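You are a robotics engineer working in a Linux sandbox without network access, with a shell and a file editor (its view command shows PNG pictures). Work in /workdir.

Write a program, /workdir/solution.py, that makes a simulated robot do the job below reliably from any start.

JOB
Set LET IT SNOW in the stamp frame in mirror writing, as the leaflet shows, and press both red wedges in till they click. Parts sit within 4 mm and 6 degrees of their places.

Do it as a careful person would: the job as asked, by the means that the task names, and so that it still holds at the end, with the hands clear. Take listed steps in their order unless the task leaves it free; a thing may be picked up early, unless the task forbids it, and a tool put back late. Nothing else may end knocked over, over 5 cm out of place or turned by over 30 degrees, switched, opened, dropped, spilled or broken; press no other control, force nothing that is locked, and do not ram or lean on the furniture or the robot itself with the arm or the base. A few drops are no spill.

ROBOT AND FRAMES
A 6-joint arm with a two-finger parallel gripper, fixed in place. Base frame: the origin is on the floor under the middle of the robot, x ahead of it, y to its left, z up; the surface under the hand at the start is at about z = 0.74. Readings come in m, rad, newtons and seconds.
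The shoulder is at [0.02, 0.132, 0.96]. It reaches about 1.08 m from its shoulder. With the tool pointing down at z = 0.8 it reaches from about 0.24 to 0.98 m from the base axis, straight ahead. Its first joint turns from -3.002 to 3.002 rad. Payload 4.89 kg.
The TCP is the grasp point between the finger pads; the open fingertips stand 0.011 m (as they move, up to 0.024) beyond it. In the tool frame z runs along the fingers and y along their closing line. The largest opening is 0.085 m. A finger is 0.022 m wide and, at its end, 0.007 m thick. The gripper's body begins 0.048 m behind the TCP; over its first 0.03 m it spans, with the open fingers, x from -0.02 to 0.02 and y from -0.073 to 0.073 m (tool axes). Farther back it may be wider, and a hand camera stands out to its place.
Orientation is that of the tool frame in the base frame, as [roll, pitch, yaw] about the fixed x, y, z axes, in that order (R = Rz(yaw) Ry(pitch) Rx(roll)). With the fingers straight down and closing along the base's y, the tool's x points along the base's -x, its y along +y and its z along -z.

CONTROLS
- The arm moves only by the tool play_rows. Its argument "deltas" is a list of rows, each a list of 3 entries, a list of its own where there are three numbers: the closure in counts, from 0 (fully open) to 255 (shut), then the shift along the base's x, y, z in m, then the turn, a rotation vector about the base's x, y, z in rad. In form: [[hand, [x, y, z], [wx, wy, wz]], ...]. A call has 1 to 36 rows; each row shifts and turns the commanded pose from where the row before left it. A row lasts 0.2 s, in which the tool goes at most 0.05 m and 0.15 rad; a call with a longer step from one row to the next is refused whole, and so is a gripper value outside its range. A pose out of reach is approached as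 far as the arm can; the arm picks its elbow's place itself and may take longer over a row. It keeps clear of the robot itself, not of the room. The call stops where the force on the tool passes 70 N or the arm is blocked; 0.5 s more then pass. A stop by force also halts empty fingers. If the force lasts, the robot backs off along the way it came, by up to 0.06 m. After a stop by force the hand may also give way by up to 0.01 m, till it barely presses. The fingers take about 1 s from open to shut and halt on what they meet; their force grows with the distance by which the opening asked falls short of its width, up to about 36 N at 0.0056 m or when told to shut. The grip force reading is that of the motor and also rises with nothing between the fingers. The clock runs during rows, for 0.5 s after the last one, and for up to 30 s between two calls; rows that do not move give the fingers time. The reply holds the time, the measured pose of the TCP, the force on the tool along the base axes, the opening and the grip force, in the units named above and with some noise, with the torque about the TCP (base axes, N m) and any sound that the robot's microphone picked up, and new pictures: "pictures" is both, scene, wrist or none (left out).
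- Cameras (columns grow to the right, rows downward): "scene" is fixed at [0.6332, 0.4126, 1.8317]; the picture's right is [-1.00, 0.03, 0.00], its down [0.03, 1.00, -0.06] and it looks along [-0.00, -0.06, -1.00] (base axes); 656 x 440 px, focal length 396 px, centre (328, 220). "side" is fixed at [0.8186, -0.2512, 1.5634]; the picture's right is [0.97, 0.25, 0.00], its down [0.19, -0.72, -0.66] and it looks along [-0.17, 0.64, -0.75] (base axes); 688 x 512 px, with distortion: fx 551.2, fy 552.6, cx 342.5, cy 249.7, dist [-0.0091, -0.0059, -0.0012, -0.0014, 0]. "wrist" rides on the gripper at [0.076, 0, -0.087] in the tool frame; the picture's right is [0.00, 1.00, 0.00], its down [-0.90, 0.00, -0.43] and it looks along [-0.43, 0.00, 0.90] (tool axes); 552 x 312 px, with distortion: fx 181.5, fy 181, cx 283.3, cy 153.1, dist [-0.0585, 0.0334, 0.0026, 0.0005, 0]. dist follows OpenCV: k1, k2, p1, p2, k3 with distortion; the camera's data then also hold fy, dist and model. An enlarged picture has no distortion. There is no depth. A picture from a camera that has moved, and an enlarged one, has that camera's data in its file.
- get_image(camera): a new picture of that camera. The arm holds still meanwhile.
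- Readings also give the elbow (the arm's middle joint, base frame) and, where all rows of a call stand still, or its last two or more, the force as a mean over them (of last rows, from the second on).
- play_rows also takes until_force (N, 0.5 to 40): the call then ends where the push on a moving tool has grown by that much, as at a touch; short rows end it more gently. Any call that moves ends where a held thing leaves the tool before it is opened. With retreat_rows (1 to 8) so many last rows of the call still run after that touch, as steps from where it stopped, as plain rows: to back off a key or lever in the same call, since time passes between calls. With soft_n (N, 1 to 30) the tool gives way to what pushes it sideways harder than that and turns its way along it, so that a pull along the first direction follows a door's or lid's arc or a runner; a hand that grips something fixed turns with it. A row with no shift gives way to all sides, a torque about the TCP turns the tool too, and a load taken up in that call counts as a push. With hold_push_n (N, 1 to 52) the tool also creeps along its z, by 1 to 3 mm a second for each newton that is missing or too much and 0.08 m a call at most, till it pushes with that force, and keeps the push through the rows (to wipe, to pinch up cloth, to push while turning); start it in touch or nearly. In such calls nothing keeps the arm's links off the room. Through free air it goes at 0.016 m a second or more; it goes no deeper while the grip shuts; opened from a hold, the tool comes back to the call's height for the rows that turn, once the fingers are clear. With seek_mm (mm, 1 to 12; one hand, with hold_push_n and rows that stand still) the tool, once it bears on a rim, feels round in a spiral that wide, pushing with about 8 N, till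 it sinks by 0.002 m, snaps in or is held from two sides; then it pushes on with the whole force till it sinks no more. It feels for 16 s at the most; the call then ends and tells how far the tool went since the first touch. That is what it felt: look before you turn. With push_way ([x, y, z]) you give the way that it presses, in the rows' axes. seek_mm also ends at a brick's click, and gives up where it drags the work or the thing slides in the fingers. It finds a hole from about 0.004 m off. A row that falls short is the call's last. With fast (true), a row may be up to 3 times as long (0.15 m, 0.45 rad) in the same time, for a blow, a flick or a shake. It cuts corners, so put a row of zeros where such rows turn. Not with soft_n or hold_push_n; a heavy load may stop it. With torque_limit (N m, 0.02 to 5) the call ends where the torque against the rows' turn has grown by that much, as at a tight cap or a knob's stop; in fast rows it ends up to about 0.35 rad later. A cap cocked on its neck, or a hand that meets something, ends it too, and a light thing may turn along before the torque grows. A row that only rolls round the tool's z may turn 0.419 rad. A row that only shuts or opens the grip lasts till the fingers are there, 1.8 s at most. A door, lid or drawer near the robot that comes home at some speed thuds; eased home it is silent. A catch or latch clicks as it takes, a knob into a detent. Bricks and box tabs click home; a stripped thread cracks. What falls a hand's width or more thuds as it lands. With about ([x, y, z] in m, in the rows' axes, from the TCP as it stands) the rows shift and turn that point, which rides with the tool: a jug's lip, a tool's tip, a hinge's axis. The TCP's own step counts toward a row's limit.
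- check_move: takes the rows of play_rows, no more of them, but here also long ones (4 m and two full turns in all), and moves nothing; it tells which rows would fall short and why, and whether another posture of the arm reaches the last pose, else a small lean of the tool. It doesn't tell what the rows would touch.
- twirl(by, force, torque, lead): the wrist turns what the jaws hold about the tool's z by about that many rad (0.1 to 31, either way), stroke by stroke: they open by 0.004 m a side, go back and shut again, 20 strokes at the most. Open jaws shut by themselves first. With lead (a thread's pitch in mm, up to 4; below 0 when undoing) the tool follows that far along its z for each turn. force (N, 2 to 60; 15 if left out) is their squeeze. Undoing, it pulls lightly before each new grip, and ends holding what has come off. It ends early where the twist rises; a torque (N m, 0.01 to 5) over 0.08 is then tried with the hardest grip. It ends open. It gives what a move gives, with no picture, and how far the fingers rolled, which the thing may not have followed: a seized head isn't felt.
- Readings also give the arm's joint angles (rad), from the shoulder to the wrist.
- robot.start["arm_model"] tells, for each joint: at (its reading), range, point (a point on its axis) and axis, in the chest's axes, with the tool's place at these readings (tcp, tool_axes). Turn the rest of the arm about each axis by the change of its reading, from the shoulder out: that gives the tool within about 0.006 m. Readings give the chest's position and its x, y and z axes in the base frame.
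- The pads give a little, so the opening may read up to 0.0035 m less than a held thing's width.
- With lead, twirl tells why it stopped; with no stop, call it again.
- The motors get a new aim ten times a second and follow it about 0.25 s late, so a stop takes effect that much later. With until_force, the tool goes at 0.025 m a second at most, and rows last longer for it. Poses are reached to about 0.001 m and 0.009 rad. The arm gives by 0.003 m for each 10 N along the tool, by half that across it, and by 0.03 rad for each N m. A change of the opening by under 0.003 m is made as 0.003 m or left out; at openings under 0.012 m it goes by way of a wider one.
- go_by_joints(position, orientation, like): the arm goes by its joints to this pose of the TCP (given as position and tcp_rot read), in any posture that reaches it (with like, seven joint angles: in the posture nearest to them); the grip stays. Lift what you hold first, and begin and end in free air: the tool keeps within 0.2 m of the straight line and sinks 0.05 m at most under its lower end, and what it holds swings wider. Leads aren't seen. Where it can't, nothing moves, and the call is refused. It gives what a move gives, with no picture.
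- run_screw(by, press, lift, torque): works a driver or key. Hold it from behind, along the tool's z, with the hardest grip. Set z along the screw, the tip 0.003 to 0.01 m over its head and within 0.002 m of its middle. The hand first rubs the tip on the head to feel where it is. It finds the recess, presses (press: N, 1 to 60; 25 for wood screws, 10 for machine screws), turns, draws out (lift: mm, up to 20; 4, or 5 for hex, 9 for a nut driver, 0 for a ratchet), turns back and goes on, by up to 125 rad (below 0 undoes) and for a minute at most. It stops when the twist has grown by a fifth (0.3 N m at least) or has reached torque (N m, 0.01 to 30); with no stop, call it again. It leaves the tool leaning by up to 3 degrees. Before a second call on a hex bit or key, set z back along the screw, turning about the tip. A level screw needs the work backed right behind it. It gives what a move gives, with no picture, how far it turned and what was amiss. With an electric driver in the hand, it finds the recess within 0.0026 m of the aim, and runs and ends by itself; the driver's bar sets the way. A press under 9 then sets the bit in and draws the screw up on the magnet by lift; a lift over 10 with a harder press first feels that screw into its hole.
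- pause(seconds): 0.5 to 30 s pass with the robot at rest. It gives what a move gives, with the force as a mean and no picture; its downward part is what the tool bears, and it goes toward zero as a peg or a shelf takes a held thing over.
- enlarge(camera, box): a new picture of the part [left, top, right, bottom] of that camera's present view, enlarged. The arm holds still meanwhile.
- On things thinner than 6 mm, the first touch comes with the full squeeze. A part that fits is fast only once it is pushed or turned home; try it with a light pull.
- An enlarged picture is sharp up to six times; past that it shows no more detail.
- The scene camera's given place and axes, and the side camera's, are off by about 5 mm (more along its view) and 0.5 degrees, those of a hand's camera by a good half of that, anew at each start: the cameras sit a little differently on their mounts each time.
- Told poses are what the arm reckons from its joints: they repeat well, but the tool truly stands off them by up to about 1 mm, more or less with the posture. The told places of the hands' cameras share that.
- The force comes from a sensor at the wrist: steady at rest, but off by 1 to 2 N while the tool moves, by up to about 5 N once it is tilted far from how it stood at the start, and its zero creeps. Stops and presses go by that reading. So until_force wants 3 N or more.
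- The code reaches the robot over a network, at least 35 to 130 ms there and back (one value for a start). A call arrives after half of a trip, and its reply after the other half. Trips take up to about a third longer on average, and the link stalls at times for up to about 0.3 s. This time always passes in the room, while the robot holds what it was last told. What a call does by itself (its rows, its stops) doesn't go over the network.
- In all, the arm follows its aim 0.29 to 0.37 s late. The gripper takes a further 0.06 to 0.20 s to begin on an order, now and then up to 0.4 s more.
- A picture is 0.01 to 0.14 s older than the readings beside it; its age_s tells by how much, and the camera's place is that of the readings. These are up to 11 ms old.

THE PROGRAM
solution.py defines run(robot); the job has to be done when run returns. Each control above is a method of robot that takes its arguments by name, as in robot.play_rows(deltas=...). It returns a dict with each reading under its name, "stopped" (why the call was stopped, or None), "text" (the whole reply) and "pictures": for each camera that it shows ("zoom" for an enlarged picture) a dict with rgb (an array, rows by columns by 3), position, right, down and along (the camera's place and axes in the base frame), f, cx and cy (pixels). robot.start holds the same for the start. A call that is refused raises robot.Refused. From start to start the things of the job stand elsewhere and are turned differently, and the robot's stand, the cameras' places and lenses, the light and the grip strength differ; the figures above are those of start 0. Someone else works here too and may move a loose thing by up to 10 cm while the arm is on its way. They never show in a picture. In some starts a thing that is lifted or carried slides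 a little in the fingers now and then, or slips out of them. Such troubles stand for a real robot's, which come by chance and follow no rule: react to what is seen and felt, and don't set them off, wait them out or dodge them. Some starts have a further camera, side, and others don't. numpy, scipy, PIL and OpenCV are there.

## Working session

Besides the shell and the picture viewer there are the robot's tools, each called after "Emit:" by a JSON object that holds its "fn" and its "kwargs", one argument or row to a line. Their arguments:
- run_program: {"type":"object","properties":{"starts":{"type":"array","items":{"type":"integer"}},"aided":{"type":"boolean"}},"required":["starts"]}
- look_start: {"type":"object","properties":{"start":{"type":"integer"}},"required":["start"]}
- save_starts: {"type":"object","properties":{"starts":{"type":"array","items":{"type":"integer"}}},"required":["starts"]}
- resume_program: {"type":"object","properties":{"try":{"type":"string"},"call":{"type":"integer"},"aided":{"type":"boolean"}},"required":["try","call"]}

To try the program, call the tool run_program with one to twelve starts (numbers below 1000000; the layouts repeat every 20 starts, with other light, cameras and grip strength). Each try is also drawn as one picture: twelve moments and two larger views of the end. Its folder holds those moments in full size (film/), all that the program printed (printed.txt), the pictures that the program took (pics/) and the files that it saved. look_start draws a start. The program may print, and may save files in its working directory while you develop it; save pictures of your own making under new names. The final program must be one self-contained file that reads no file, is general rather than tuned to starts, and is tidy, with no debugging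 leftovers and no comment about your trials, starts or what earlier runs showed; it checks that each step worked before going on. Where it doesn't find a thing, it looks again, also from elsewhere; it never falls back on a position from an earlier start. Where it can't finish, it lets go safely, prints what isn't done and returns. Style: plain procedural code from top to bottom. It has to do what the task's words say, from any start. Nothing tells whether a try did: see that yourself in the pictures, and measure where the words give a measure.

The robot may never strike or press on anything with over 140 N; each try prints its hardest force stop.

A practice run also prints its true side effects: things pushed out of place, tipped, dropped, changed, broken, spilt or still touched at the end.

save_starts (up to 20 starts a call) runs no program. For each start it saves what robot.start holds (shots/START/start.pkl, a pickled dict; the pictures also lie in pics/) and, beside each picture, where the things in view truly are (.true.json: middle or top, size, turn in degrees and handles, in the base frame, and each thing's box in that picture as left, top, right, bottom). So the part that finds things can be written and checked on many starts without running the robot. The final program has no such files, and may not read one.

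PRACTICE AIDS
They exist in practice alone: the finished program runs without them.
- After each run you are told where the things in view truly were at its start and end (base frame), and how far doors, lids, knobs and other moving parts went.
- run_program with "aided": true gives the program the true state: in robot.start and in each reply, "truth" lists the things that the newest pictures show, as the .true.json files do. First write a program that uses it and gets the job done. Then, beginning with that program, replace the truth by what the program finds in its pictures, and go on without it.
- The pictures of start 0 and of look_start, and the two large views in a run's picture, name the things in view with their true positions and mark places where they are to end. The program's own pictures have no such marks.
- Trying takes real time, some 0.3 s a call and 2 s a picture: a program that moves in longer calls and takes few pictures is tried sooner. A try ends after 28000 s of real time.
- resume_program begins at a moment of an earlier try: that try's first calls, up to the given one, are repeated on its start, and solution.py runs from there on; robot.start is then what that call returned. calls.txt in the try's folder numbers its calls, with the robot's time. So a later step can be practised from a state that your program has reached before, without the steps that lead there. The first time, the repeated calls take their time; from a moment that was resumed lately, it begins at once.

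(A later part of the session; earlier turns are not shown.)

Emit:
{"fn": "run_program", "kwargs": {
  "starts": [61,62,63,64,65,66,67,68,69,70,71,72],
  "aided": false
}}

```text
start 61: the program ran to its end; ended at 693 s after 458 calls; force stops 0; side effects: none; picture: runs/030_start61/film.png
truly, at the start (base frame, m): stamp frame middle [0.612, -0.171, 0.749], turned -62.0 degrees; letter l stamp middle [0.547, 0.061, 0.759], turned 11.0 degrees; letter e stamp middle [0.526, -0.384, 0.759], turned 175.0 degrees; letter t stamp middle [0.632, 0.178, 0.759], turned 84.0 degrees; blank spacer middle [0.639, -0.33, 0.757], turned -131.0 degrees; letter i stamp middle [0.559, -0.524, 0.759], turned -101.0 degrees; letter t stamp middle [0.578, 0.173, 0.759], turned 144.0 degrees; snowflake stamp middle [0.504, 0.086, 0.759], turned 89.0 degrees; letter s stamp middle [0.538, -0.48, 0.759], turned -102.0 degrees; letter n stamp middle [0.523, 0.162, 0.759], turned -106.0 degrees; letter o stamp middle [0.581, -0.369, 0.759], turned 62.0 degrees; letter w stamp middle [0.653, 0.129, 0.759], turned 76.0 degrees; snowflake stamp middle [0.52, -0.326, 0.759], turned -88.0 degrees; spacing bar middle [0.698, 0.125, 0.752], turned -92.0 degrees; spacing bar middle [0.699, -0.453, 0.752], turned -90.0 degrees; locking wedge middle [0.565, 0.111, 0.753], turned -36.0 degrees
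truly, at the end (base frame, m): stamp frame middle [0.612, -0.171, 0.749], turned -62.0 degrees; letter l stamp middle [0.677, -0.205, 0.76], turned -62.0 degrees; letter e stamp middle [0.666, -0.184, 0.76], turned -62.0 degrees; letter t stamp middle [0.655, -0.162, 0.76], turned -62.0 degrees; blank spacer middle [0.643, -0.141, 0.758], turned -62.0 degrees; letter i stamp middle [0.632, -0.12, 0.76], turned -62.0 degrees; letter t stamp middle [0.62, -0.098, 0.76], turned -62.0 degrees; snowflake stamp middle [0.578, -0.121, 0.76], turned 118.0 degrees; letter s stamp middle [0.624, -0.207, 0.76], turned -62.0 degrees; letter n stamp middle [0.613, -0.185, 0.76], turned 118.0 degrees; letter o stamp middle [0.601, -0.164, 0.76], turned 118.0 degrees; letter w stamp middle [0.59, -0.143, 0.76], turned -62.0 degrees; snowflake stamp middle [0.635, -0.228, 0.76], turned -62.0 degrees; spacing bar middle [0.628, -0.163, 0.754], turned 118.0 degrees; spacing bar middle [0.585, -0.185, 0.754], turned -62.0 degrees; locking wedge middle [0.552, -0.162, 0.758], turned -61.0 degrees
LET IT SNOW is set and both wedges have clicked.

start 62: the program ran to its end; ended at 677 s after 446 calls; force stops 0; side effects: none; picture: runs/030_start62/film.png
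truly, at the start (base frame, m): stamp frame middle [0.561, 0.477, 0.749], turned -64.0 degrees; letter l stamp middle [0.399, 0.67, 0.759], turned -42.0 degrees; letter e stamp middle [0.85, 0.293, 0.759], turned 131.0 degrees; letter t stamp middle [0.301, 0.714, 0.759], turned 95.0 degrees; blank spacer middle [0.733, 0.246, 0.757], turned -117.0 degrees; letter i stamp middle [0.777, 0.335, 0.759], turned -90.0 degrees; letter t stamp middle [0.349, 0.693, 0.759], turned 120.0 degrees; snowflake stamp middle [0.386, 0.739, 0.759], turned -132.0 degrees; letter s stamp middle [0.84, 0.217, 0.759], turned -89.0 degrees; letter n stamp middle [0.451, 0.653, 0.759], turned -133.0 degrees; letter o stamp middle [0.801, 0.383, 0.759], turned 23.0 degrees; letter w stamp middle [0.43, 0.704, 0.759], turned -118.0 degrees; snowflake stamp middle [0.721, 0.312, 0.759], turned -59.0 degrees; spacing bar middle [0.485, 0.795, 0.752], turned -42.0 degrees; spacing bar middle [0.874, 0.383, 0.752], turned -39.0 degrees; locking wedge middle [0.352, 0.775, 0.753], turned 49.0 degrees
truly, at the end (base frame, m): stamp frame middle [0.628, 0.534, 0.749], turned -64.0 degrees; letter l stamp middle [0.693, 0.498, 0.76], turned -64.0 degrees; letter e stamp middle [0.682, 0.519, 0.76], turned -64.0 degrees; letter t stamp middle [0.639, 0.606, 0.76], turned -64.0 degrees; blank spacer middle [0.661, 0.562, 0.758], turned -64.0 degrees; letter i stamp middle [0.65, 0.584, 0.76], turned -64.0 degrees; letter t stamp middle [0.671, 0.541, 0.76], turned -64.0 degrees; snowflake stamp middle [0.596, 0.585, 0.76], turned -64.0 degrees; letter s stamp middle [0.639, 0.498, 0.76], turned -64.0 degrees; letter n stamp middle [0.629, 0.519, 0.76], turned -64.0 degrees; letter o stamp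 middle [0.618, 0.541, 0.76], turned 116.0 degrees; letter w stamp middle [0.607, 0.563, 0.76], turned -64.0 degrees; snowflake stamp middle [0.65, 0.476, 0.76], turned -64.0 degrees; spacing bar middle [0.644, 0.542, 0.754], turned -64.0 degrees; spacing bar middle [0.601, 0.52, 0.754], turned 116.0 degrees; locking wedge middle [0.568, 0.544, 0.758], turned -63.0 degrees
Setback: the frame was not seen clearly.
LET IT SNOW is set and both wedges have clicked.

start 63: the program ran to its end; ended at 667 s after 425 calls; force stops 0; side effects: none; picture: runs/030_start63/film.png
truly, at the start (base frame, m): stamp frame middle [0.623, 0.393, 0.749], turned 133.0 degrees; letter l stamp middle [0.393, 0.494, 0.759], turned 46.0 degrees; letter e stamp middle [0.842, 0.148, 0.759], turned -34.0 degrees; letter t stamp middle [0.309, 0.581, 0.759], turned 45.0 degrees; blank spacer middle [0.697, 0.14, 0.757], turned 138.0 degrees; letter i stamp middle [0.806, 0.113, 0.759], turned -131.0 degrees; letter t stamp middle [0.29, 0.487, 0.759], turned 125.0 degrees; snowflake stamp middle [0.43, 0.464, 0.759], turned -131.0 degrees; letter s stamp middle [0.788, 0.045, 0.759], turned 96.0 degrees; letter n stamp middle [0.351, 0.424, 0.759], turned -130.0 degrees; letter o stamp middle [0.7, 0.215, 0.759], turned 89.0 degrees; letter w stamp middle [0.368, 0.537, 0.759], turned -128.0 degrees; snowflake stamp middle [0.771, 0.218, 0.759], turned 128.0 degrees; spacing bar middle [0.432, 0.586, 0.752], turned -49.0 degrees; spacing bar middle [0.843, 0.233, 0.752], turned -37.0 degrees; locking wedge middle [0.475, 0.482, 0.753], turned 76.0 degrees
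truly, at the end (base frame, m): stamp frame middle [0.623, 0.393, 0.749], turned 133.0 degrees; letter l stamp middle [0.551, 0.41, 0.76], turned 133.0 degrees; letter e stamp middle [0.567, 0.392, 0.76], turned 133.0 degrees; letter t stamp middle [0.633, 0.32, 0.76], turned 133.0 degrees; blank spacer middle [0.6, 0.357, 0.758], turned 133.0 degrees; letter i stamp middle [0.616, 0.339, 0.76], turned 133.0 degrees; letter t stamp middle [0.583, 0.375, 0.76], turned 133.0 degrees; snowflake stamp middle [0.586, 0.442, 0.76], turned 133.0 degrees; letter s stamp middle [0.602, 0.425, 0.76], turned 133.0 degrees; letter n stamp middle [0.619, 0.407, 0.76], turned 133.0 degrees; letter o stamp middle [0.635, 0.389, 0.76], turned -47.0 degrees; letter w stamp middle [0.651, 0.372, 0.76], turned 133.0 degrees; snowflake stamp middle [0.668, 0.353, 0.76], turned 133.0 degrees; spacing bar middle [0.646, 0.413, 0.754], turned 133.0 degrees; spacing bar middle [0.61, 0.381, 0.754], turned -47.0 degrees; locking wedge middle [0.635, 0.453, 0.758], turned 133.0 degrees
LET IT SNOW is set and both wedges have clicked.

start 64: the program ran to its end; ended at 595 s after 391 calls; force stops 0; side effects: none; picture: runs/030_start64/film.png
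truly, at the start (base frame, m): stamp frame middle [0.641, 0.465, 0.749], turned -100.0 degrees; letter l stamp middle [0.388, 0.678, 0.759], turned 102.0 degrees; letter e stamp middle [0.831, 0.15, 0.759], turned -154.0 degrees; letter t stamp middle [0.487, 0.599, 0.759], turned -125.0 degrees; blank spacer middle [0.752, 0.198, 0.757], turned 137.0 degrees; letter i stamp middle [0.788, 0.256, 0.759], turned -38.0 degrees; letter t stamp middle [0.42, 0.719, 0.759], turned -3.0 degrees; snowflake stamp middle [0.496, 0.657, 0.759], turned 71.0 degrees; letter s stamp middle [0.731, 0.29, 0.759], turned -109.0 degrees; letter n stamp middle [0.332, 0.64, 0.759], turned 154.0 degrees; letter o stamp middle [0.782, 0.325, 0.759], turned -45.0 degrees; letter w stamp middle [0.449, 0.673, 0.759], turned 134.0 degrees; snowflake stamp middle [0.689, 0.249, 0.759], turned -177.0 degrees; spacing bar middle [0.48, 0.737, 0.752], turned -43.0 degrees; spacing bar middle [0.895, 0.301, 0.752], turned -48.0 degrees; locking wedge middle [0.555, 0.657, 0.757], turned 47.0 degrees
truly, at the end (base frame, m): stamp frame middle [0.642, 0.465, 0.749], turned -100.0 degrees; letter l stamp middle [0.673, 0.398, 0.76], turned -100.0 degrees; letter e stamp middle [0.677, 0.421, 0.76], turned -100.0 degrees; letter t stamp middle [0.681, 0.445, 0.76], turned -100.0 degrees; blank spacer middle [0.685, 0.469, 0.758], turned -100.0 degrees; letter i stamp middle [0.689, 0.492, 0.76], turned 80.0 degrees; letter t stamp middle [0.693, 0.518, 0.76], turned -100.0 degrees; snowflake stamp middle [0.646, 0.525, 0.76], turned 80.0 degrees; letter s stamp middle [0.629, 0.429, 0.76], turned -100.0 degrees; letter n stamp middle [0.633, 0.453, 0.76], turned -100.0 degrees; letter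 o stamp middle [0.637, 0.477, 0.76], turned 80.0 degrees; letter w stamp middle [0.641, 0.5, 0.76], turned -100.0 degrees; snowflake stamp middle [0.625, 0.406, 0.76], turned -100.0 degrees; spacing bar middle [0.612, 0.47, 0.754], turned -100.0 degrees; spacing bar middle [0.659, 0.461, 0.754], turned 80.0 degrees; locking wedge middle [0.587, 0.438, 0.758], turned 81.0 degrees
LET IT SNOW is set and both wedges have clicked.

start 65: the program ran to its end; ended at 787 s after 538 calls; force stops 0; side effects: none; picture: runs/030_start65/film.png
truly, at the start (base frame, m): stamp frame middle [0.668, 0.375, 0.749], turned -46.0 degrees; letter l stamp middle [0.384, 0.469, 0.759], turned 41.0 degrees; letter e stamp middle [0.865, 0.151, 0.759], turned 114.0 degrees; letter t stamp middle [0.426, 0.549, 0.759], turned 51.0 degrees; blank spacer middle [0.798, 0.218, 0.757], turned 137.0 degrees; letter i stamp middle [0.787, 0.173, 0.759], turned 47.0 degrees; letter t stamp middle [0.381, 0.537, 0.759], turned -49.0 degrees; snowflake stamp middle [0.439, 0.425, 0.759], turned -73.0 degrees; letter s stamp middle [0.859, 0.071, 0.759], turned -49.0 degrees; letter n stamp middle [0.489, 0.47, 0.759], turned -70.0 degrees; letter o stamp middle [0.829, 0.041, 0.759], turned -116.0 degrees; letter w stamp middle [0.473, 0.568, 0.759], turned 69.0 degrees; snowflake stamp middle [0.765, 0.1, 0.759], turned -46.0 degrees; spacing bar middle [0.523, 0.607, 0.752], turned -45.0 degrees; spacing bar middle [0.937, 0.203, 0.752], turned -44.0 degrees; locking wedge middle [0.595, 0.524, 0.757], turned 45.0 degrees
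truly, at the end (base frame, m): stamp frame middle [0.668, 0.375, 0.749], turned -46.0 degrees; letter l stamp middle [0.74, 0.36, 0.76], turned -46.0 degrees; letter e stamp middle [0.724, 0.377, 0.76], turned -46.0 degrees; letter t stamp middle [0.707, 0.395, 0.76], turned -46.0 degrees; blank spacer middle [0.69, 0.412, 0.758], turned 134.0 degrees; letter i stamp middle [0.673, 0.429, 0.76], turned -46.0 degrees; letter t stamp middle [0.656, 0.447, 0.76], turned -46.0 degrees; snowflake stamp middle [0.706, 0.327, 0.76], turned -46.0 degrees; letter s stamp middle [0.689, 0.344, 0.76], turned -46.0 degrees; letter n stamp middle [0.673, 0.361, 0.76], turned 134.0 degrees; letter o stamp middle [0.656, 0.378, 0.76], turned 134.0 degrees; letter w stamp middle [0.639, 0.395, 0.76], turned -46.0 degrees; snowflake stamp middle [0.622, 0.413, 0.76], turned -46.0 degrees; spacing bar middle [0.68, 0.388, 0.754], turned -46.0 degrees; spacing bar middle [0.646, 0.354, 0.754], turned -46.0 degrees; locking wedge middle [0.608, 0.366, 0.758], turned -46.0 degrees
Setback: the blank slipped out of the fingers.
LET IT SNOW is set and both wedges have clicked.

start 66: the program ran to its end; ended at 678 s after 434 calls; force stops 0; side effects: none; picture: runs/030_start66/film.png
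truly, at the start (base frame, m): stamp frame middle [0.638, 0.502, 0.749], turned -49.0 degrees; letter l stamp middle [0.523, 0.586, 0.754], turned 166.0 degrees; letter e stamp middle [0.843, 0.232, 0.759], turned 169.0 degrees; letter t stamp middle [0.375, 0.643, 0.759], turned 131.0 degrees; blank spacer middle [0.705, 0.251, 0.757], turned 58.0 degrees; letter i stamp middle [0.744, 0.318, 0.759], turned -54.0 degrees; letter t stamp middle [0.31, 0.678, 0.759], turned -48.0 degrees; snowflake stamp middle [0.445, 0.612, 0.759], turned -123.0 degrees; letter s stamp middle [0.784, 0.221, 0.759], turned -46.0 degrees; letter n stamp middle [0.368, 0.566, 0.759], turned -23.0 degrees; letter o stamp middle [0.736, 0.368, 0.759], turned -41.0 degrees; letter w stamp middle [0.371, 0.743, 0.759], turned 72.0 degrees; snowflake stamp middle [0.689, 0.338, 0.759], turned 161.0 degrees; spacing bar middle [0.453, 0.748, 0.752], turned -45.0 degrees; spacing bar middle [0.85, 0.351, 0.752], turned -45.0 degrees; locking wedge middle [0.55, 0.681, 0.753], turned 97.0 degrees
truly, at the end (base frame, m): stamp frame middle [0.638, 0.502, 0.749], turned -49.0 degrees; letter l stamp middle [0.709, 0.483, 0.76], turned -49.0 degrees; letter e stamp middle [0.694, 0.501, 0.76], turned -49.0 degrees; letter t stamp middle [0.678, 0.519, 0.76], turned -49.0 degrees; blank spacer middle [0.663, 0.538, 0.758], turned -49.0 degrees; letter i stamp middle [0.647, 0.556, 0.76], turned -49.0 degrees; letter t stamp middle [0.63, 0.575, 0.76], turned -49.0 degrees; snowflake stamp middle [0.594, 0.544, 0.76], turned 131.0 degrees; letter s stamp middle [0.657, 0.47, 0.76], turned -49.0 degrees; letter n stamp middle [0.642, 0.488, 0.76], turned -49.0 degrees; letter o stamp middle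 [0.626, 0.506, 0.76], turned -49.0 degrees; letter w stamp middle [0.61, 0.525, 0.76], turned -49.0 degrees; snowflake stamp middle [0.673, 0.452, 0.76], turned 131.0 degrees; spacing bar middle [0.652, 0.513, 0.754], turned 131.0 degrees; spacing bar middle [0.615, 0.483, 0.754], turned -49.0 degrees; locking wedge middle [0.577, 0.498, 0.758], turned 130.0 degrees
LET IT SNOW is set and both wedges have clicked.

start 67: the program ran to its end; ended at 670 s after 443 calls; force stops 0; side effects: none; picture: runs/030_start67/film.png
truly, at the start (base frame, m): stamp frame middle [0.663, 0.349, 0.749], turned -45.0 degrees; letter l stamp middle [0.391, 0.466, 0.759], turned -7.0 degrees; letter e stamp middle [0.75, 0.17, 0.759], turned -178.0 degrees; letter t stamp middle [0.431, 0.549, 0.759], turned -73.0 degrees; blank spacer middle [0.815, 0.164, 0.757], turned 129.0 degrees; letter i stamp middle [0.903, 0.192, 0.759], turned 103.0 degrees; letter t stamp middle [0.37, 0.55, 0.759], turned 34.0 degrees; snowflake stamp middle [0.513, 0.492, 0.759], turned -143.0 degrees; letter s stamp middle [0.813, 0.08, 0.759], turned 137.0 degrees; letter n stamp middle [0.557, 0.469, 0.759], turned 98.0 degrees; letter o stamp middle [0.736, 0.257, 0.754], turned 140.0 degrees; letter w stamp middle [0.645, 0.498, 0.754], turned 80.0 degrees; snowflake stamp middle [0.855, 0.028, 0.759], turned 61.0 degrees; spacing bar middle [0.479, 0.616, 0.752], turned -39.0 degrees; spacing bar middle [0.931, 0.23, 0.752], turned 144.0 degrees; locking wedge middle [0.592, 0.557, 0.753], turned 35.0 degrees
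truly, at the end (base frame, m): stamp frame middle [0.663, 0.349, 0.749], turned -45.0 degrees; letter l stamp middle [0.736, 0.335, 0.76], turned -45.0 degrees; letter e stamp middle [0.719, 0.352, 0.76], turned -45.0 degrees; letter t stamp middle [0.702, 0.369, 0.76], turned -45.0 degrees; blank spacer middle [0.685, 0.386, 0.758], turned 135.0 degrees; letter i stamp middle [0.668, 0.403, 0.76], turned 135.0 degrees; letter t stamp middle [0.65, 0.421, 0.76], turned -45.0 degrees; snowflake stamp middle [0.702, 0.301, 0.76], turned -45.0 degrees; letter s stamp middle [0.685, 0.318, 0.76], turned 135.0 degrees; letter n stamp middle [0.668, 0.335, 0.76], turned -45.0 degrees; letter o stamp middle [0.651, 0.352, 0.76], turned 135.0 degrees; letter w stamp middle [0.634, 0.369, 0.76], turned -45.0 degrees; snowflake stamp middle [0.616, 0.387, 0.76], turned -45.0 degrees; spacing bar middle [0.675, 0.361, 0.754], turned -45.0 degrees; spacing bar middle [0.641, 0.327, 0.754], turned 135.0 degrees; locking wedge middle [0.603, 0.34, 0.758], turned -45.0 degrees
LET IT SNOW is set and both wedges have clicked.

start 68: the program ran to its end; ended at 771 s after 510 calls; force stops 0; side effects: none; picture: runs/030_start68/film.png
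truly, at the start (base frame, m): stamp frame middle [0.489, 0.409, 0.749], turned -25.0 degrees; letter l stamp middle [0.339, 0.613, 0.759], turned -41.0 degrees; letter e stamp middle [0.807, 0.207, 0.759], turned 49.0 degrees; letter t stamp middle [0.307, 0.704, 0.759], turned 95.0 degrees; blank spacer middle [0.72, 0.245, 0.757], turned 85.0 degrees; letter i stamp middle [0.805, 0.268, 0.759], turned -10.0 degrees; letter t stamp middle [0.248, 0.657, 0.759], turned -7.0 degrees; snowflake stamp middle [0.427, 0.601, 0.759], turned -43.0 degrees; letter s stamp middle [0.749, 0.174, 0.759], turned -42.0 degrees; letter n stamp middle [0.486, 0.652, 0.759], turned -6.0 degrees; letter o stamp middle [0.664, 0.311, 0.759], turned 78.0 degrees; letter w stamp middle [0.365, 0.655, 0.759], turned -158.0 degrees; snowflake stamp middle [0.653, 0.252, 0.759], turned -44.0 degrees; spacing bar middle [0.413, 0.715, 0.752], turned -47.0 degrees; spacing bar middle [0.807, 0.321, 0.752], turned -40.0 degrees; locking wedge middle [0.546, 0.61, 0.748], turned -133.0 degrees
truly, at the end (base frame, m): stamp frame middle [0.489, 0.409, 0.749], turned -25.0 degrees; letter l stamp middle [0.562, 0.422, 0.76], turned -25.0 degrees; letter e stamp middle [0.54, 0.432, 0.76], turned -25.0 degrees; letter t stamp middle [0.518, 0.442, 0.76], turned -25.0 degrees; blank spacer middle [0.496, 0.452, 0.758], turned -25.0 degrees; letter i stamp middle [0.474, 0.462, 0.76], turned -25.0 degrees; letter t stamp middle [0.451, 0.473, 0.76], turned -25.0 degrees; snowflake stamp middle [0.542, 0.378, 0.76], turned -25.0 degrees; letter s stamp middle [0.52, 0.388, 0.76], turned -25.0 degrees; letter n stamp middle [0.498, 0.398, 0.76], turned -25.0 degrees; letter o stamp middle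 [0.477, 0.408, 0.76], turned -25.0 degrees; letter w stamp middle [0.455, 0.418, 0.76], turned -25.0 degrees; snowflake stamp middle [0.433, 0.428, 0.76], turned -25.0 degrees; spacing bar middle [0.496, 0.426, 0.754], turned 155.0 degrees; spacing bar middle [0.477, 0.382, 0.754], turned -25.0 degrees; locking wedge middle [0.436, 0.38, 0.758], turned -25.0 degrees
LET IT SNOW is set and both wedges have clicked.

start 69: the program ran to its end; ended at 574 s after 391 calls; force stops 0; side effects: none; picture: runs/030_start69/film.png
truly, at the start (base frame, m): stamp frame middle [0.646, 0.357, 0.749], turned -46.0 degrees; letter l stamp middle [0.442, 0.446, 0.759], turned -25.0 degrees; letter e stamp middle [0.862, 0.04, 0.759], turned 72.0 degrees; letter t stamp middle [0.354, 0.551, 0.759], turned -168.0 degrees; blank spacer middle [0.851, 0.133, 0.757], turned 39.0 degrees; letter i stamp middle [0.776, 0.138, 0.759], turned -102.0 degrees; letter t stamp middle [0.396, 0.395, 0.759], turned 71.0 degrees; snowflake stamp middle [0.327, 0.497, 0.759], turned 56.0 degrees; letter s stamp middle [0.746, 0.034, 0.759], turned 130.0 degrees; letter n stamp middle [0.468, 0.398, 0.759], turned -154.0 degrees; letter o stamp middle [0.708, 0.226, 0.754], turned -30.0 degrees; letter w stamp middle [0.474, 0.511, 0.759], turned -128.0 degrees; snowflake stamp middle [0.691, 0.096, 0.759], turned 60.0 degrees; spacing bar middle [0.496, 0.566, 0.752], turned -58.0 degrees; spacing bar middle [0.89, 0.151, 0.752], turned -50.0 degrees; locking wedge middle [0.554, 0.492, 0.757], turned 46.0 degrees
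truly, at the end (base frame, m): stamp frame middle [0.646, 0.357, 0.749], turned -46.0 degrees; letter l stamp middle [0.719, 0.341, 0.76], turned -46.0 degrees; letter e stamp middle [0.702, 0.359, 0.76], turned -46.0 degrees; letter t stamp middle [0.635, 0.429, 0.76], turned -46.0 degrees; blank spacer middle [0.669, 0.394, 0.758], turned -46.0 degrees; letter i stamp middle [0.652, 0.412, 0.76], turned 134.0 degrees; letter t stamp middle [0.685, 0.377, 0.76], turned -46.0 degrees; snowflake stamp middle [0.6, 0.396, 0.76], turned -46.0 degrees; letter s stamp middle [0.668, 0.326, 0.76], turned 134.0 degrees; letter n stamp middle [0.651, 0.343, 0.76], turned 134.0 degrees; letter o stamp middle [0.634, 0.36, 0.76], turned -46.0 degrees; letter w stamp middle [0.618, 0.378, 0.76], turned -46.0 degrees; snowflake stamp middle [0.684, 0.308, 0.76], turned 134.0 degrees; spacing bar middle [0.659, 0.369, 0.754], turned 134.0 degrees; spacing bar middle [0.624, 0.336, 0.754], turned -46.0 degrees; locking wedge middle [0.636, 0.297, 0.758], turned -46.0 degrees
LET IT SNOW is set and both wedges have clicked.

start 70: the program ran to its end; ended at 970 s after 600 calls; force stops 0; side effects: none; picture: runs/030_start70/film.png
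truly, at the start (base frame, m): stamp frame middle [0.654, 0.419, 0.749], turned -41.0 degrees; letter l stamp middle [0.464, 0.564, 0.759], turned 74.0 degrees; letter e stamp middle [0.908, 0.207, 0.759], turned -174.0 degrees; letter t stamp middle [0.4, 0.644, 0.759], turned 110.0 degrees; blank spacer middle [0.793, 0.296, 0.757], turned 38.0 degrees; letter i stamp middle [0.949, 0.281, 0.759], turned -120.0 degrees; letter t stamp middle [0.349, 0.617, 0.759], turned 84.0 degrees; snowflake stamp middle [0.589, 0.64, 0.759], turned 132.0 degrees; letter s stamp middle [0.86, 0.112, 0.759], turned -71.0 degrees; letter n stamp middle [0.472, 0.492, 0.759], turned -138.0 degrees; letter o stamp middle [0.723, 0.312, 0.754], turned -52.0 degrees; letter w stamp middle [0.409, 0.522, 0.759], turned 37.0 degrees; snowflake stamp middle [0.881, 0.253, 0.759], turned -15.0 degrees; spacing bar middle [0.505, 0.723, 0.752], turned 131.0 degrees; spacing bar middle [0.855, 0.289, 0.752], turned -129.0 degrees; locking wedge middle [0.44, 0.618, 0.753], turned -126.0 degrees
truly, at the end (base frame, m): stamp frame middle [0.654, 0.419, 0.749], turned -41.0 degrees; letter l stamp middle [0.728, 0.411, 0.76], turned -41.0 degrees; letter e stamp middle [0.71, 0.427, 0.76], turned -41.0 degrees; letter t stamp middle [0.692, 0.442, 0.76], turned -41.0 degrees; blank spacer middle [0.674, 0.458, 0.758], turned -41.0 degrees; letter i stamp middle [0.655, 0.474, 0.76], turned 139.0 degrees; letter t stamp middle [0.636, 0.491, 0.76], turned -41.0 degrees; snowflake stamp middle [0.696, 0.375, 0.76], turned 139.0 degrees; letter s stamp middle [0.678, 0.39, 0.76], turned -41.0 degrees; letter n stamp middle [0.66, 0.406, 0.76], turned 139.0 degrees; letter o stamp middle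 [0.642, 0.422, 0.76], turned -41.0 degrees; letter w stamp middle [0.624, 0.438, 0.76], turned -41.0 degrees; snowflake stamp middle [0.605, 0.454, 0.76], turned -41.0 degrees; spacing bar middle [0.666, 0.433, 0.754], turned -41.0 degrees; spacing bar middle [0.635, 0.397, 0.754], turned 139.0 degrees; locking wedge middle [0.595, 0.406, 0.758], turned -42.0 degrees
Setback: the bar slipped out of the fingers.
LET IT SNOW is set and both wedges have clicked.

start 71: the program ran to its end; ended at 723 s after 477 calls; force stops 0; side effects: none; picture: runs/030_start71/film.png
truly, at the start (base frame, m): stamp frame middle [0.597, -0.217, 0.749], turned -92.0 degrees; letter l stamp middle [0.528, 0.047, 0.759], turned 1.0 degrees; letter e stamp middle [0.618, -0.573, 0.759], turned -33.0 degrees; letter t stamp middle [0.672, -0.082, 0.754], turned 87.0 degrees; blank spacer middle [0.505, -0.478, 0.757], turned -11.0 degrees; letter i stamp middle [0.647, -0.451, 0.759], turned 100.0 degrees; letter t stamp middle [0.577, 0.061, 0.759], turned -153.0 degrees; snowflake stamp middle [0.646, -0.011, 0.759], turned 4.0 degrees; letter s stamp middle [0.594, -0.442, 0.759], turned 105.0 degrees; letter n stamp middle [0.517, 0.147, 0.759], turned 49.0 degrees; letter o stamp middle [0.676, -0.337, 0.754], turned -135.0 degrees; letter w stamp middle [0.535, 0.004, 0.759], turned -91.0 degrees; snowflake stamp middle [0.576, -0.394, 0.759], turned 56.0 degrees; spacing bar middle [0.693, 0.084, 0.752], turned -90.0 degrees; spacing bar middle [0.699, -0.503, 0.752], turned -90.0 degrees; locking wedge middle [0.7, -0.021, 0.753], turned -141.0 degrees
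truly, at the end (base frame, m): stamp frame middle [0.597, -0.217, 0.749], turned -92.0 degrees; letter l stamp middle [0.637, -0.28, 0.76], turned -92.0 degrees; letter e stamp middle [0.638, -0.256, 0.76], turned -92.0 degrees; letter t stamp middle [0.639, -0.232, 0.76], turned -92.0 degrees; blank spacer middle [0.64, -0.208, 0.758], turned -92.0 degrees; letter i stamp middle [0.64, -0.184, 0.76], turned 88.0 degrees; letter t stamp middle [0.641, -0.159, 0.76], turned -92.0 degrees; snowflake stamp middle [0.593, -0.157, 0.76], turned -92.0 degrees; letter s stamp middle [0.59, -0.254, 0.76], turned 88.0 degrees; letter n stamp middle [0.591, -0.23, 0.76], turned -92.0 degrees; letter o stamp middle [0.592, -0.206, 0.76], turned 88.0 degrees; letter w stamp middle [0.592, -0.182, 0.76], turned -92.0 degrees; snowflake stamp middle [0.589, -0.278, 0.76], turned 88.0 degrees; spacing bar middle [0.615, -0.218, 0.754], turned -92.0 degrees; spacing bar middle [0.567, -0.216, 0.754], turned -92.0 degrees; locking wedge middle [0.547, -0.252, 0.758], turned 88.0 degrees
Setback: the L did not come to lie between the fingers.
LET IT SNOW is set and both wedges have clicked.

start 72: the program ran to its end; ended at 752 s after 518 calls; force stops 0; side effects: none; picture: runs/030_start72/film.png
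truly, at the start (base frame, m): stamp frame middle [0.635, 0.316, 0.749], turned 83.0 degrees; letter l stamp middle [0.468, 0.673, 0.759], turned -37.0 degrees; letter e stamp middle [0.92, 0.148, 0.759], turned -84.0 degrees; letter t stamp middle [0.442, 0.629, 0.759], turned 140.0 degrees; blank spacer middle [0.805, 0.117, 0.757], turned -47.0 degrees; letter i stamp middle [0.846, 0.017, 0.759], turned 111.0 degrees; letter t stamp middle [0.417, 0.567, 0.759], turned -153.0 degrees; snowflake stamp middle [0.554, 0.52, 0.759], turned -112.0 degrees; letter s stamp middle [0.809, 0.062, 0.759], turned 174.0 degrees; letter n stamp middle [0.509, 0.422, 0.759], turned 71.0 degrees; letter o stamp middle [0.833, 0.217, 0.759], turned -131.0 degrees; letter w stamp middle [0.442, 0.466, 0.759], turned 14.0 degrees; snowflake stamp middle [0.877, 0.183, 0.759], turned -163.0 degrees; spacing bar middle [0.554, 0.587, 0.752], turned 141.0 degrees; spacing bar middle [0.933, 0.199, 0.752], turned -49.0 degrees; locking wedge middle [0.343, 0.519, 0.753], turned -52.0 degrees
truly, at the end (base frame, m): stamp frame middle [0.635, 0.316, 0.749], turned 83.0 degrees; letter l stamp middle [0.601, 0.382, 0.76], turned 83.0 degrees; letter e stamp middle [0.598, 0.358, 0.76], turned 83.0 degrees; letter t stamp middle [0.586, 0.261, 0.76], turned 83.0 degrees; blank spacer middle [0.592, 0.31, 0.758], turned 83.0 degrees; letter i stamp middle [0.589, 0.286, 0.76], turned -97.0 degrees; letter t stamp middle [0.595, 0.334, 0.76], turned 83.0 degrees; snowflake stamp middle [0.649, 0.376, 0.76], turned -97.0 degrees; letter s stamp middle [0.646, 0.352, 0.76], turned -97.0 degrees; letter n stamp middle [0.643, 0.328, 0.76], turned 83.0 degrees; letter o stamp middle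 [0.64, 0.304, 0.76], turned -97.0 degrees; letter w stamp middle [0.637, 0.28, 0.76], turned 83.0 degrees; snowflake stamp middle [0.634, 0.255, 0.76], turned -97.0 degrees; spacing bar middle [0.617, 0.318, 0.754], turned -97.0 degrees; spacing bar middle [0.665, 0.312, 0.754], turned 83.0 degrees; locking wedge middle [0.679, 0.274, 0.758], turned 83.0 degrees
Setback: the bar slipped out of the fingers.
LET IT SNOW is set and both wedges have clicked.
```

View /workdir/runs/030_start70/film.png

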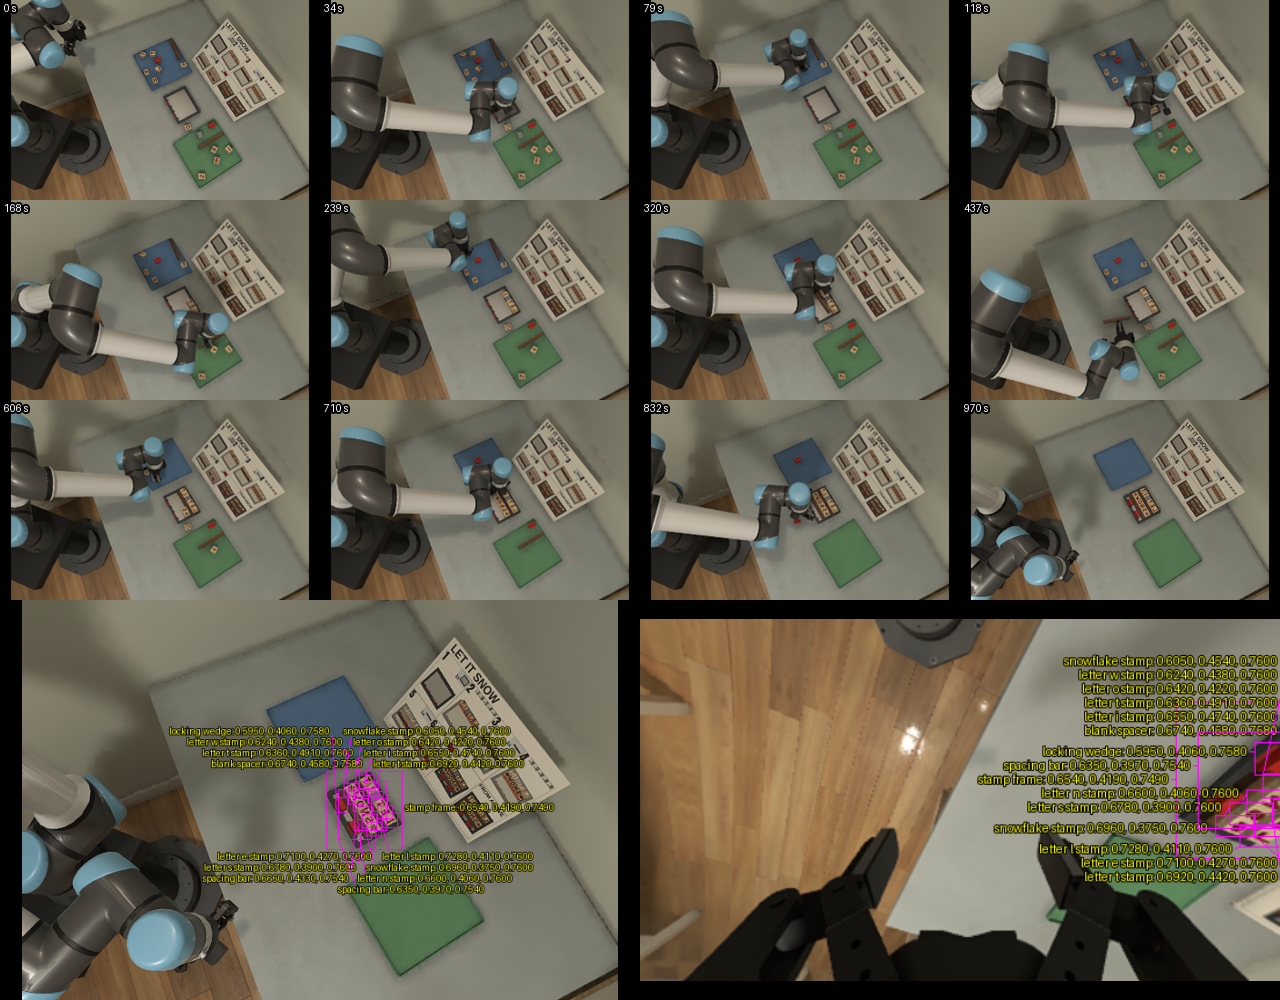

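```bash
cd /workdir && ls runs/030_start70 | head -30; ls runs/030_start70/film; for s in 61 62 63 64 65 66 67 68 69 70 71 72; do echo "-- $s"; grep -E '!!|NO PLAN|STRAY|AMISS|snap|thud' runs/030_start$s/trace.txt | cut -c1-170; done; ls pics | head -50
```

```text
calls.txt
film
film.png
pics
printed.txt
scene1.pkl
scene2.pkl
scene3.pkl
scene4.pkl
scene5.pkl
solution.py
state1.pkl
stray1.pkl
stray2.pkl
stray3.pkl
stray4.pkl
stray5.pkl
trace.txt
views.pkl
00_0s.png
01_34s.png
02_79s.png
03_118s.png
04_168s.png
05_239s.png
06_320s.png
07_437s.png
08_606s.png
09_710s.png
10_832s.png
11_970s.png
-- 61
 547.8  STRAY1 2.3s wedge wedge 0.77 [449.3 -184.5 747.3 | -90.3 -0.3 -119.8] 
 675.0   play False {'heard': 'snap'} stopped in row 20: the force on the tool changed by as much as was asked; the commanded pose now lies on the row's line, as far alon
 682.4   play False {'heard': 'snap'} stopped in row 17: the force on the tool changed by as much as was asked; the commanded pose now lies on the row's line, as far alon
-- 62
  44.0 !! calibrate Setback the frame was not seen clearly #16
 611.9  STRAY1 2.2s wedge wedge 0.66 [474.1 390.6 752.0 | -0.2 0.0 -149.8] 
 656.3   play False {'heard': 'snap'} stopped in row 21: the force on the tool changed by as much as was asked; the commanded pose now lies on the row's line, as far alon
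 664.4   play False {'heard': 'snap'} stopped in row 20: the force on the tool changed by as much as was asked; the commanded pose now lies on the row's line, as far alon
-- 63
 552.9  STRAY1 2.2s wedge wedge 0.63 [476.9 289.4 752.3 | -0.6 0.2 -150.0] 
 647.6   play False {'heard': 'snap'} stopped in row 19: the force on the tool changed by as much as was asked; the commanded pose now lies on the row's line, as far alon
 655.7   play False {'heard': 'snap'} stopped in row 19: the force on the tool changed by as much as was asked; the commanded pose now lies on the row's line, as far alon
-- 64
 575.0   play False {'heard': 'snap'} stopped in row 20: the force on the tool changed by as much as was asked; the commanded pose now lies on the row's line, as far alon
 583.4   play False {'heard': 'snap'} stopped in row 21: the force on the tool changed by as much as was asked; the commanded pose now lies on the row's line, as far alon
-- 65
 175.2 !! play Setback the blank slipped out of the fingers #55
 227.4  STRAY1 2.9s blank blank 0.73 [669.3 394.8 760.6 | -90.1 -0.0 133.4] 
 290.3  STRAY2 2.7s blank blank 0.79 [489.5 265.5 754.6 | 90.3 0.3 29.9] 
 767.3   play False {'heard': 'snap'} stopped in row 21: the force on the tool changed by as much as was asked; the commanded pose now lies on the row's line, as far alon
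 775.5   play False {'heard': 'snap'} stopped in row 20: the force on the tool changed by as much as was asked; the commanded pose now lies on the row's line, as far alon
-- 66
 612.1  STRAY1 2.3s wedge wedge 0.63 [479.7 364.3 752.3 | -0.6 0.3 -150.5] 
 656.9   play False {'heard': 'snap'} stopped in row 22: the force on the tool changed by as much as was asked; the commanded pose now lies on the row's line, as far alon
 665.0   play False {'heard': 'snap'} stopped in row 20: the force on the tool changed by as much as was asked; the commanded pose now lies on the row's line, as far alon
-- 67
 549.6  STRAY1 2.2s wedge wedge 0.58 [509.9 192.6 752.3 | 0.6 -0.5 30.0] 
 650.6   play False {'heard': 'snap'} stopped in row 18: the force on the tool changed by as much as was asked; the commanded pose now lies on the row's line, as far alon
 658.8   play False {'heard': 'snap'} stopped in row 20: the force on the tool changed by as much as was asked; the commanded pose now lies on the row's line, as far alon
-- 68
 620.2  STRAY1 2.1s wedge wedge 0.69 [340.0 347.9 751.7 | -0.8 -0.1 -120.1] 
 666.4  STRAY2 2.2s wedge wedge 0.76 [546.9 610.0 747.4 | -89.9 0.0 46.8] 
 711.2  STRAY3 2.3s wedge wedge 0.71 [340.8 347.9 751.5 | 1.0 0.3 60.2] 
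 751.5   play False {'heard': 'snap'} stopped in row 18: the force on the tool changed by as much as was asked; the commanded pose now lies on the row's line, as far alon
 759.5   play False {'heard': 'snap'} stopped in row 19: the force on the tool changed by as much as was asked; the commanded pose now lies on the row's line, as far alon
-- 69
 555.4   play False {'heard': 'snap'} stopped in row 18: the force on the tool changed by as much as was asked; the commanded pose now lies on the row's line, as far alon
 563.1   play False {'heard': 'snap'} stopped in row 19: the force on the tool changed by as much as was asked; the commanded pose now lies on the row's line, as far alon
-- 70
 281.8 !! play Setback the bar slipped out of the fingers #65
 334.1  STRAY1 2.9s bar bar 0.81 [649.1 429.3 761.0 | -91.3 4.9 -34.4] 
 404.9  STRAY2 3.0s bar bar 0.84 [482.0 297.9 748.5 | -90.5 -0.1 30.3] 
 455.1  STRAY3 3.0s bar bar 0.87 [559.9 294.1 749.4 | -89.0 -0.0 -148.6] 
 831.6  STRAY4 2.2s wedge wedge 0.57 [565.7 284.0 751.6 | -1.1 0.7 -150.5] 
 906.1  STRAY5 2.2s wedge wedge 0.68 [567.1 283.3 752.1 | -0.9 0.2 -150.0] 
 949.0   play False {'heard': 'snap'} stopped in row 21: the force on the tool changed by as much as was asked; the commanded pose now lies on the row's line, as far alon
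 957.4   play False {'heard': 'snap'} stopped in row 20: the force on the tool changed by as much as was asked; the commanded pose now lies on the row's line, as far alon
-- 71
  84.0 !! pick Setback the L did not come to lie between the fingers #36
 564.8  STRAY1 2.2s wedge wedge 0.87 [699.4 -21.5 752.3 | -90.9 0.6 39.2] 
 609.0  STRAY2 2.1s wedge wedge 0.70 [434.4 -218.1 751.5 | 0.6 0.0 -30.4] 
 703.6   play False {'heard': 'snap'} stopped in row 17: the force on the tool changed by as much as was asked; the commanded pose now lies on the row's line, as far alon
 711.5   play False {'heard': 'snap'} stopped in row 19: the force on the tool changed by as much as was asked; the commanded pose now lies on the row's line, as far alon
-- 72
 482.0 !! play Setback the bar slipped out of the fingers #93
 632.2  STRAY1 2.1s wedge wedge 0.66 [506.4 175.9 751.2 | -0.8 0.2 -149.8] 
 731.4   play False {'heard': 'snap'} stopped in row 20: the force on the tool changed by as much as was asked; the commanded pose now lies on the row's line, as far alon
 739.7   play False {'heard': 'snap'} stopped in row 20: the force on the tool changed by as much as was asked; the commanded pose now lies on the row's line, as far alon
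a.png
all_a.png
all_b.png
b.png
m0.png
m12.png
m18.png
m6.png
```

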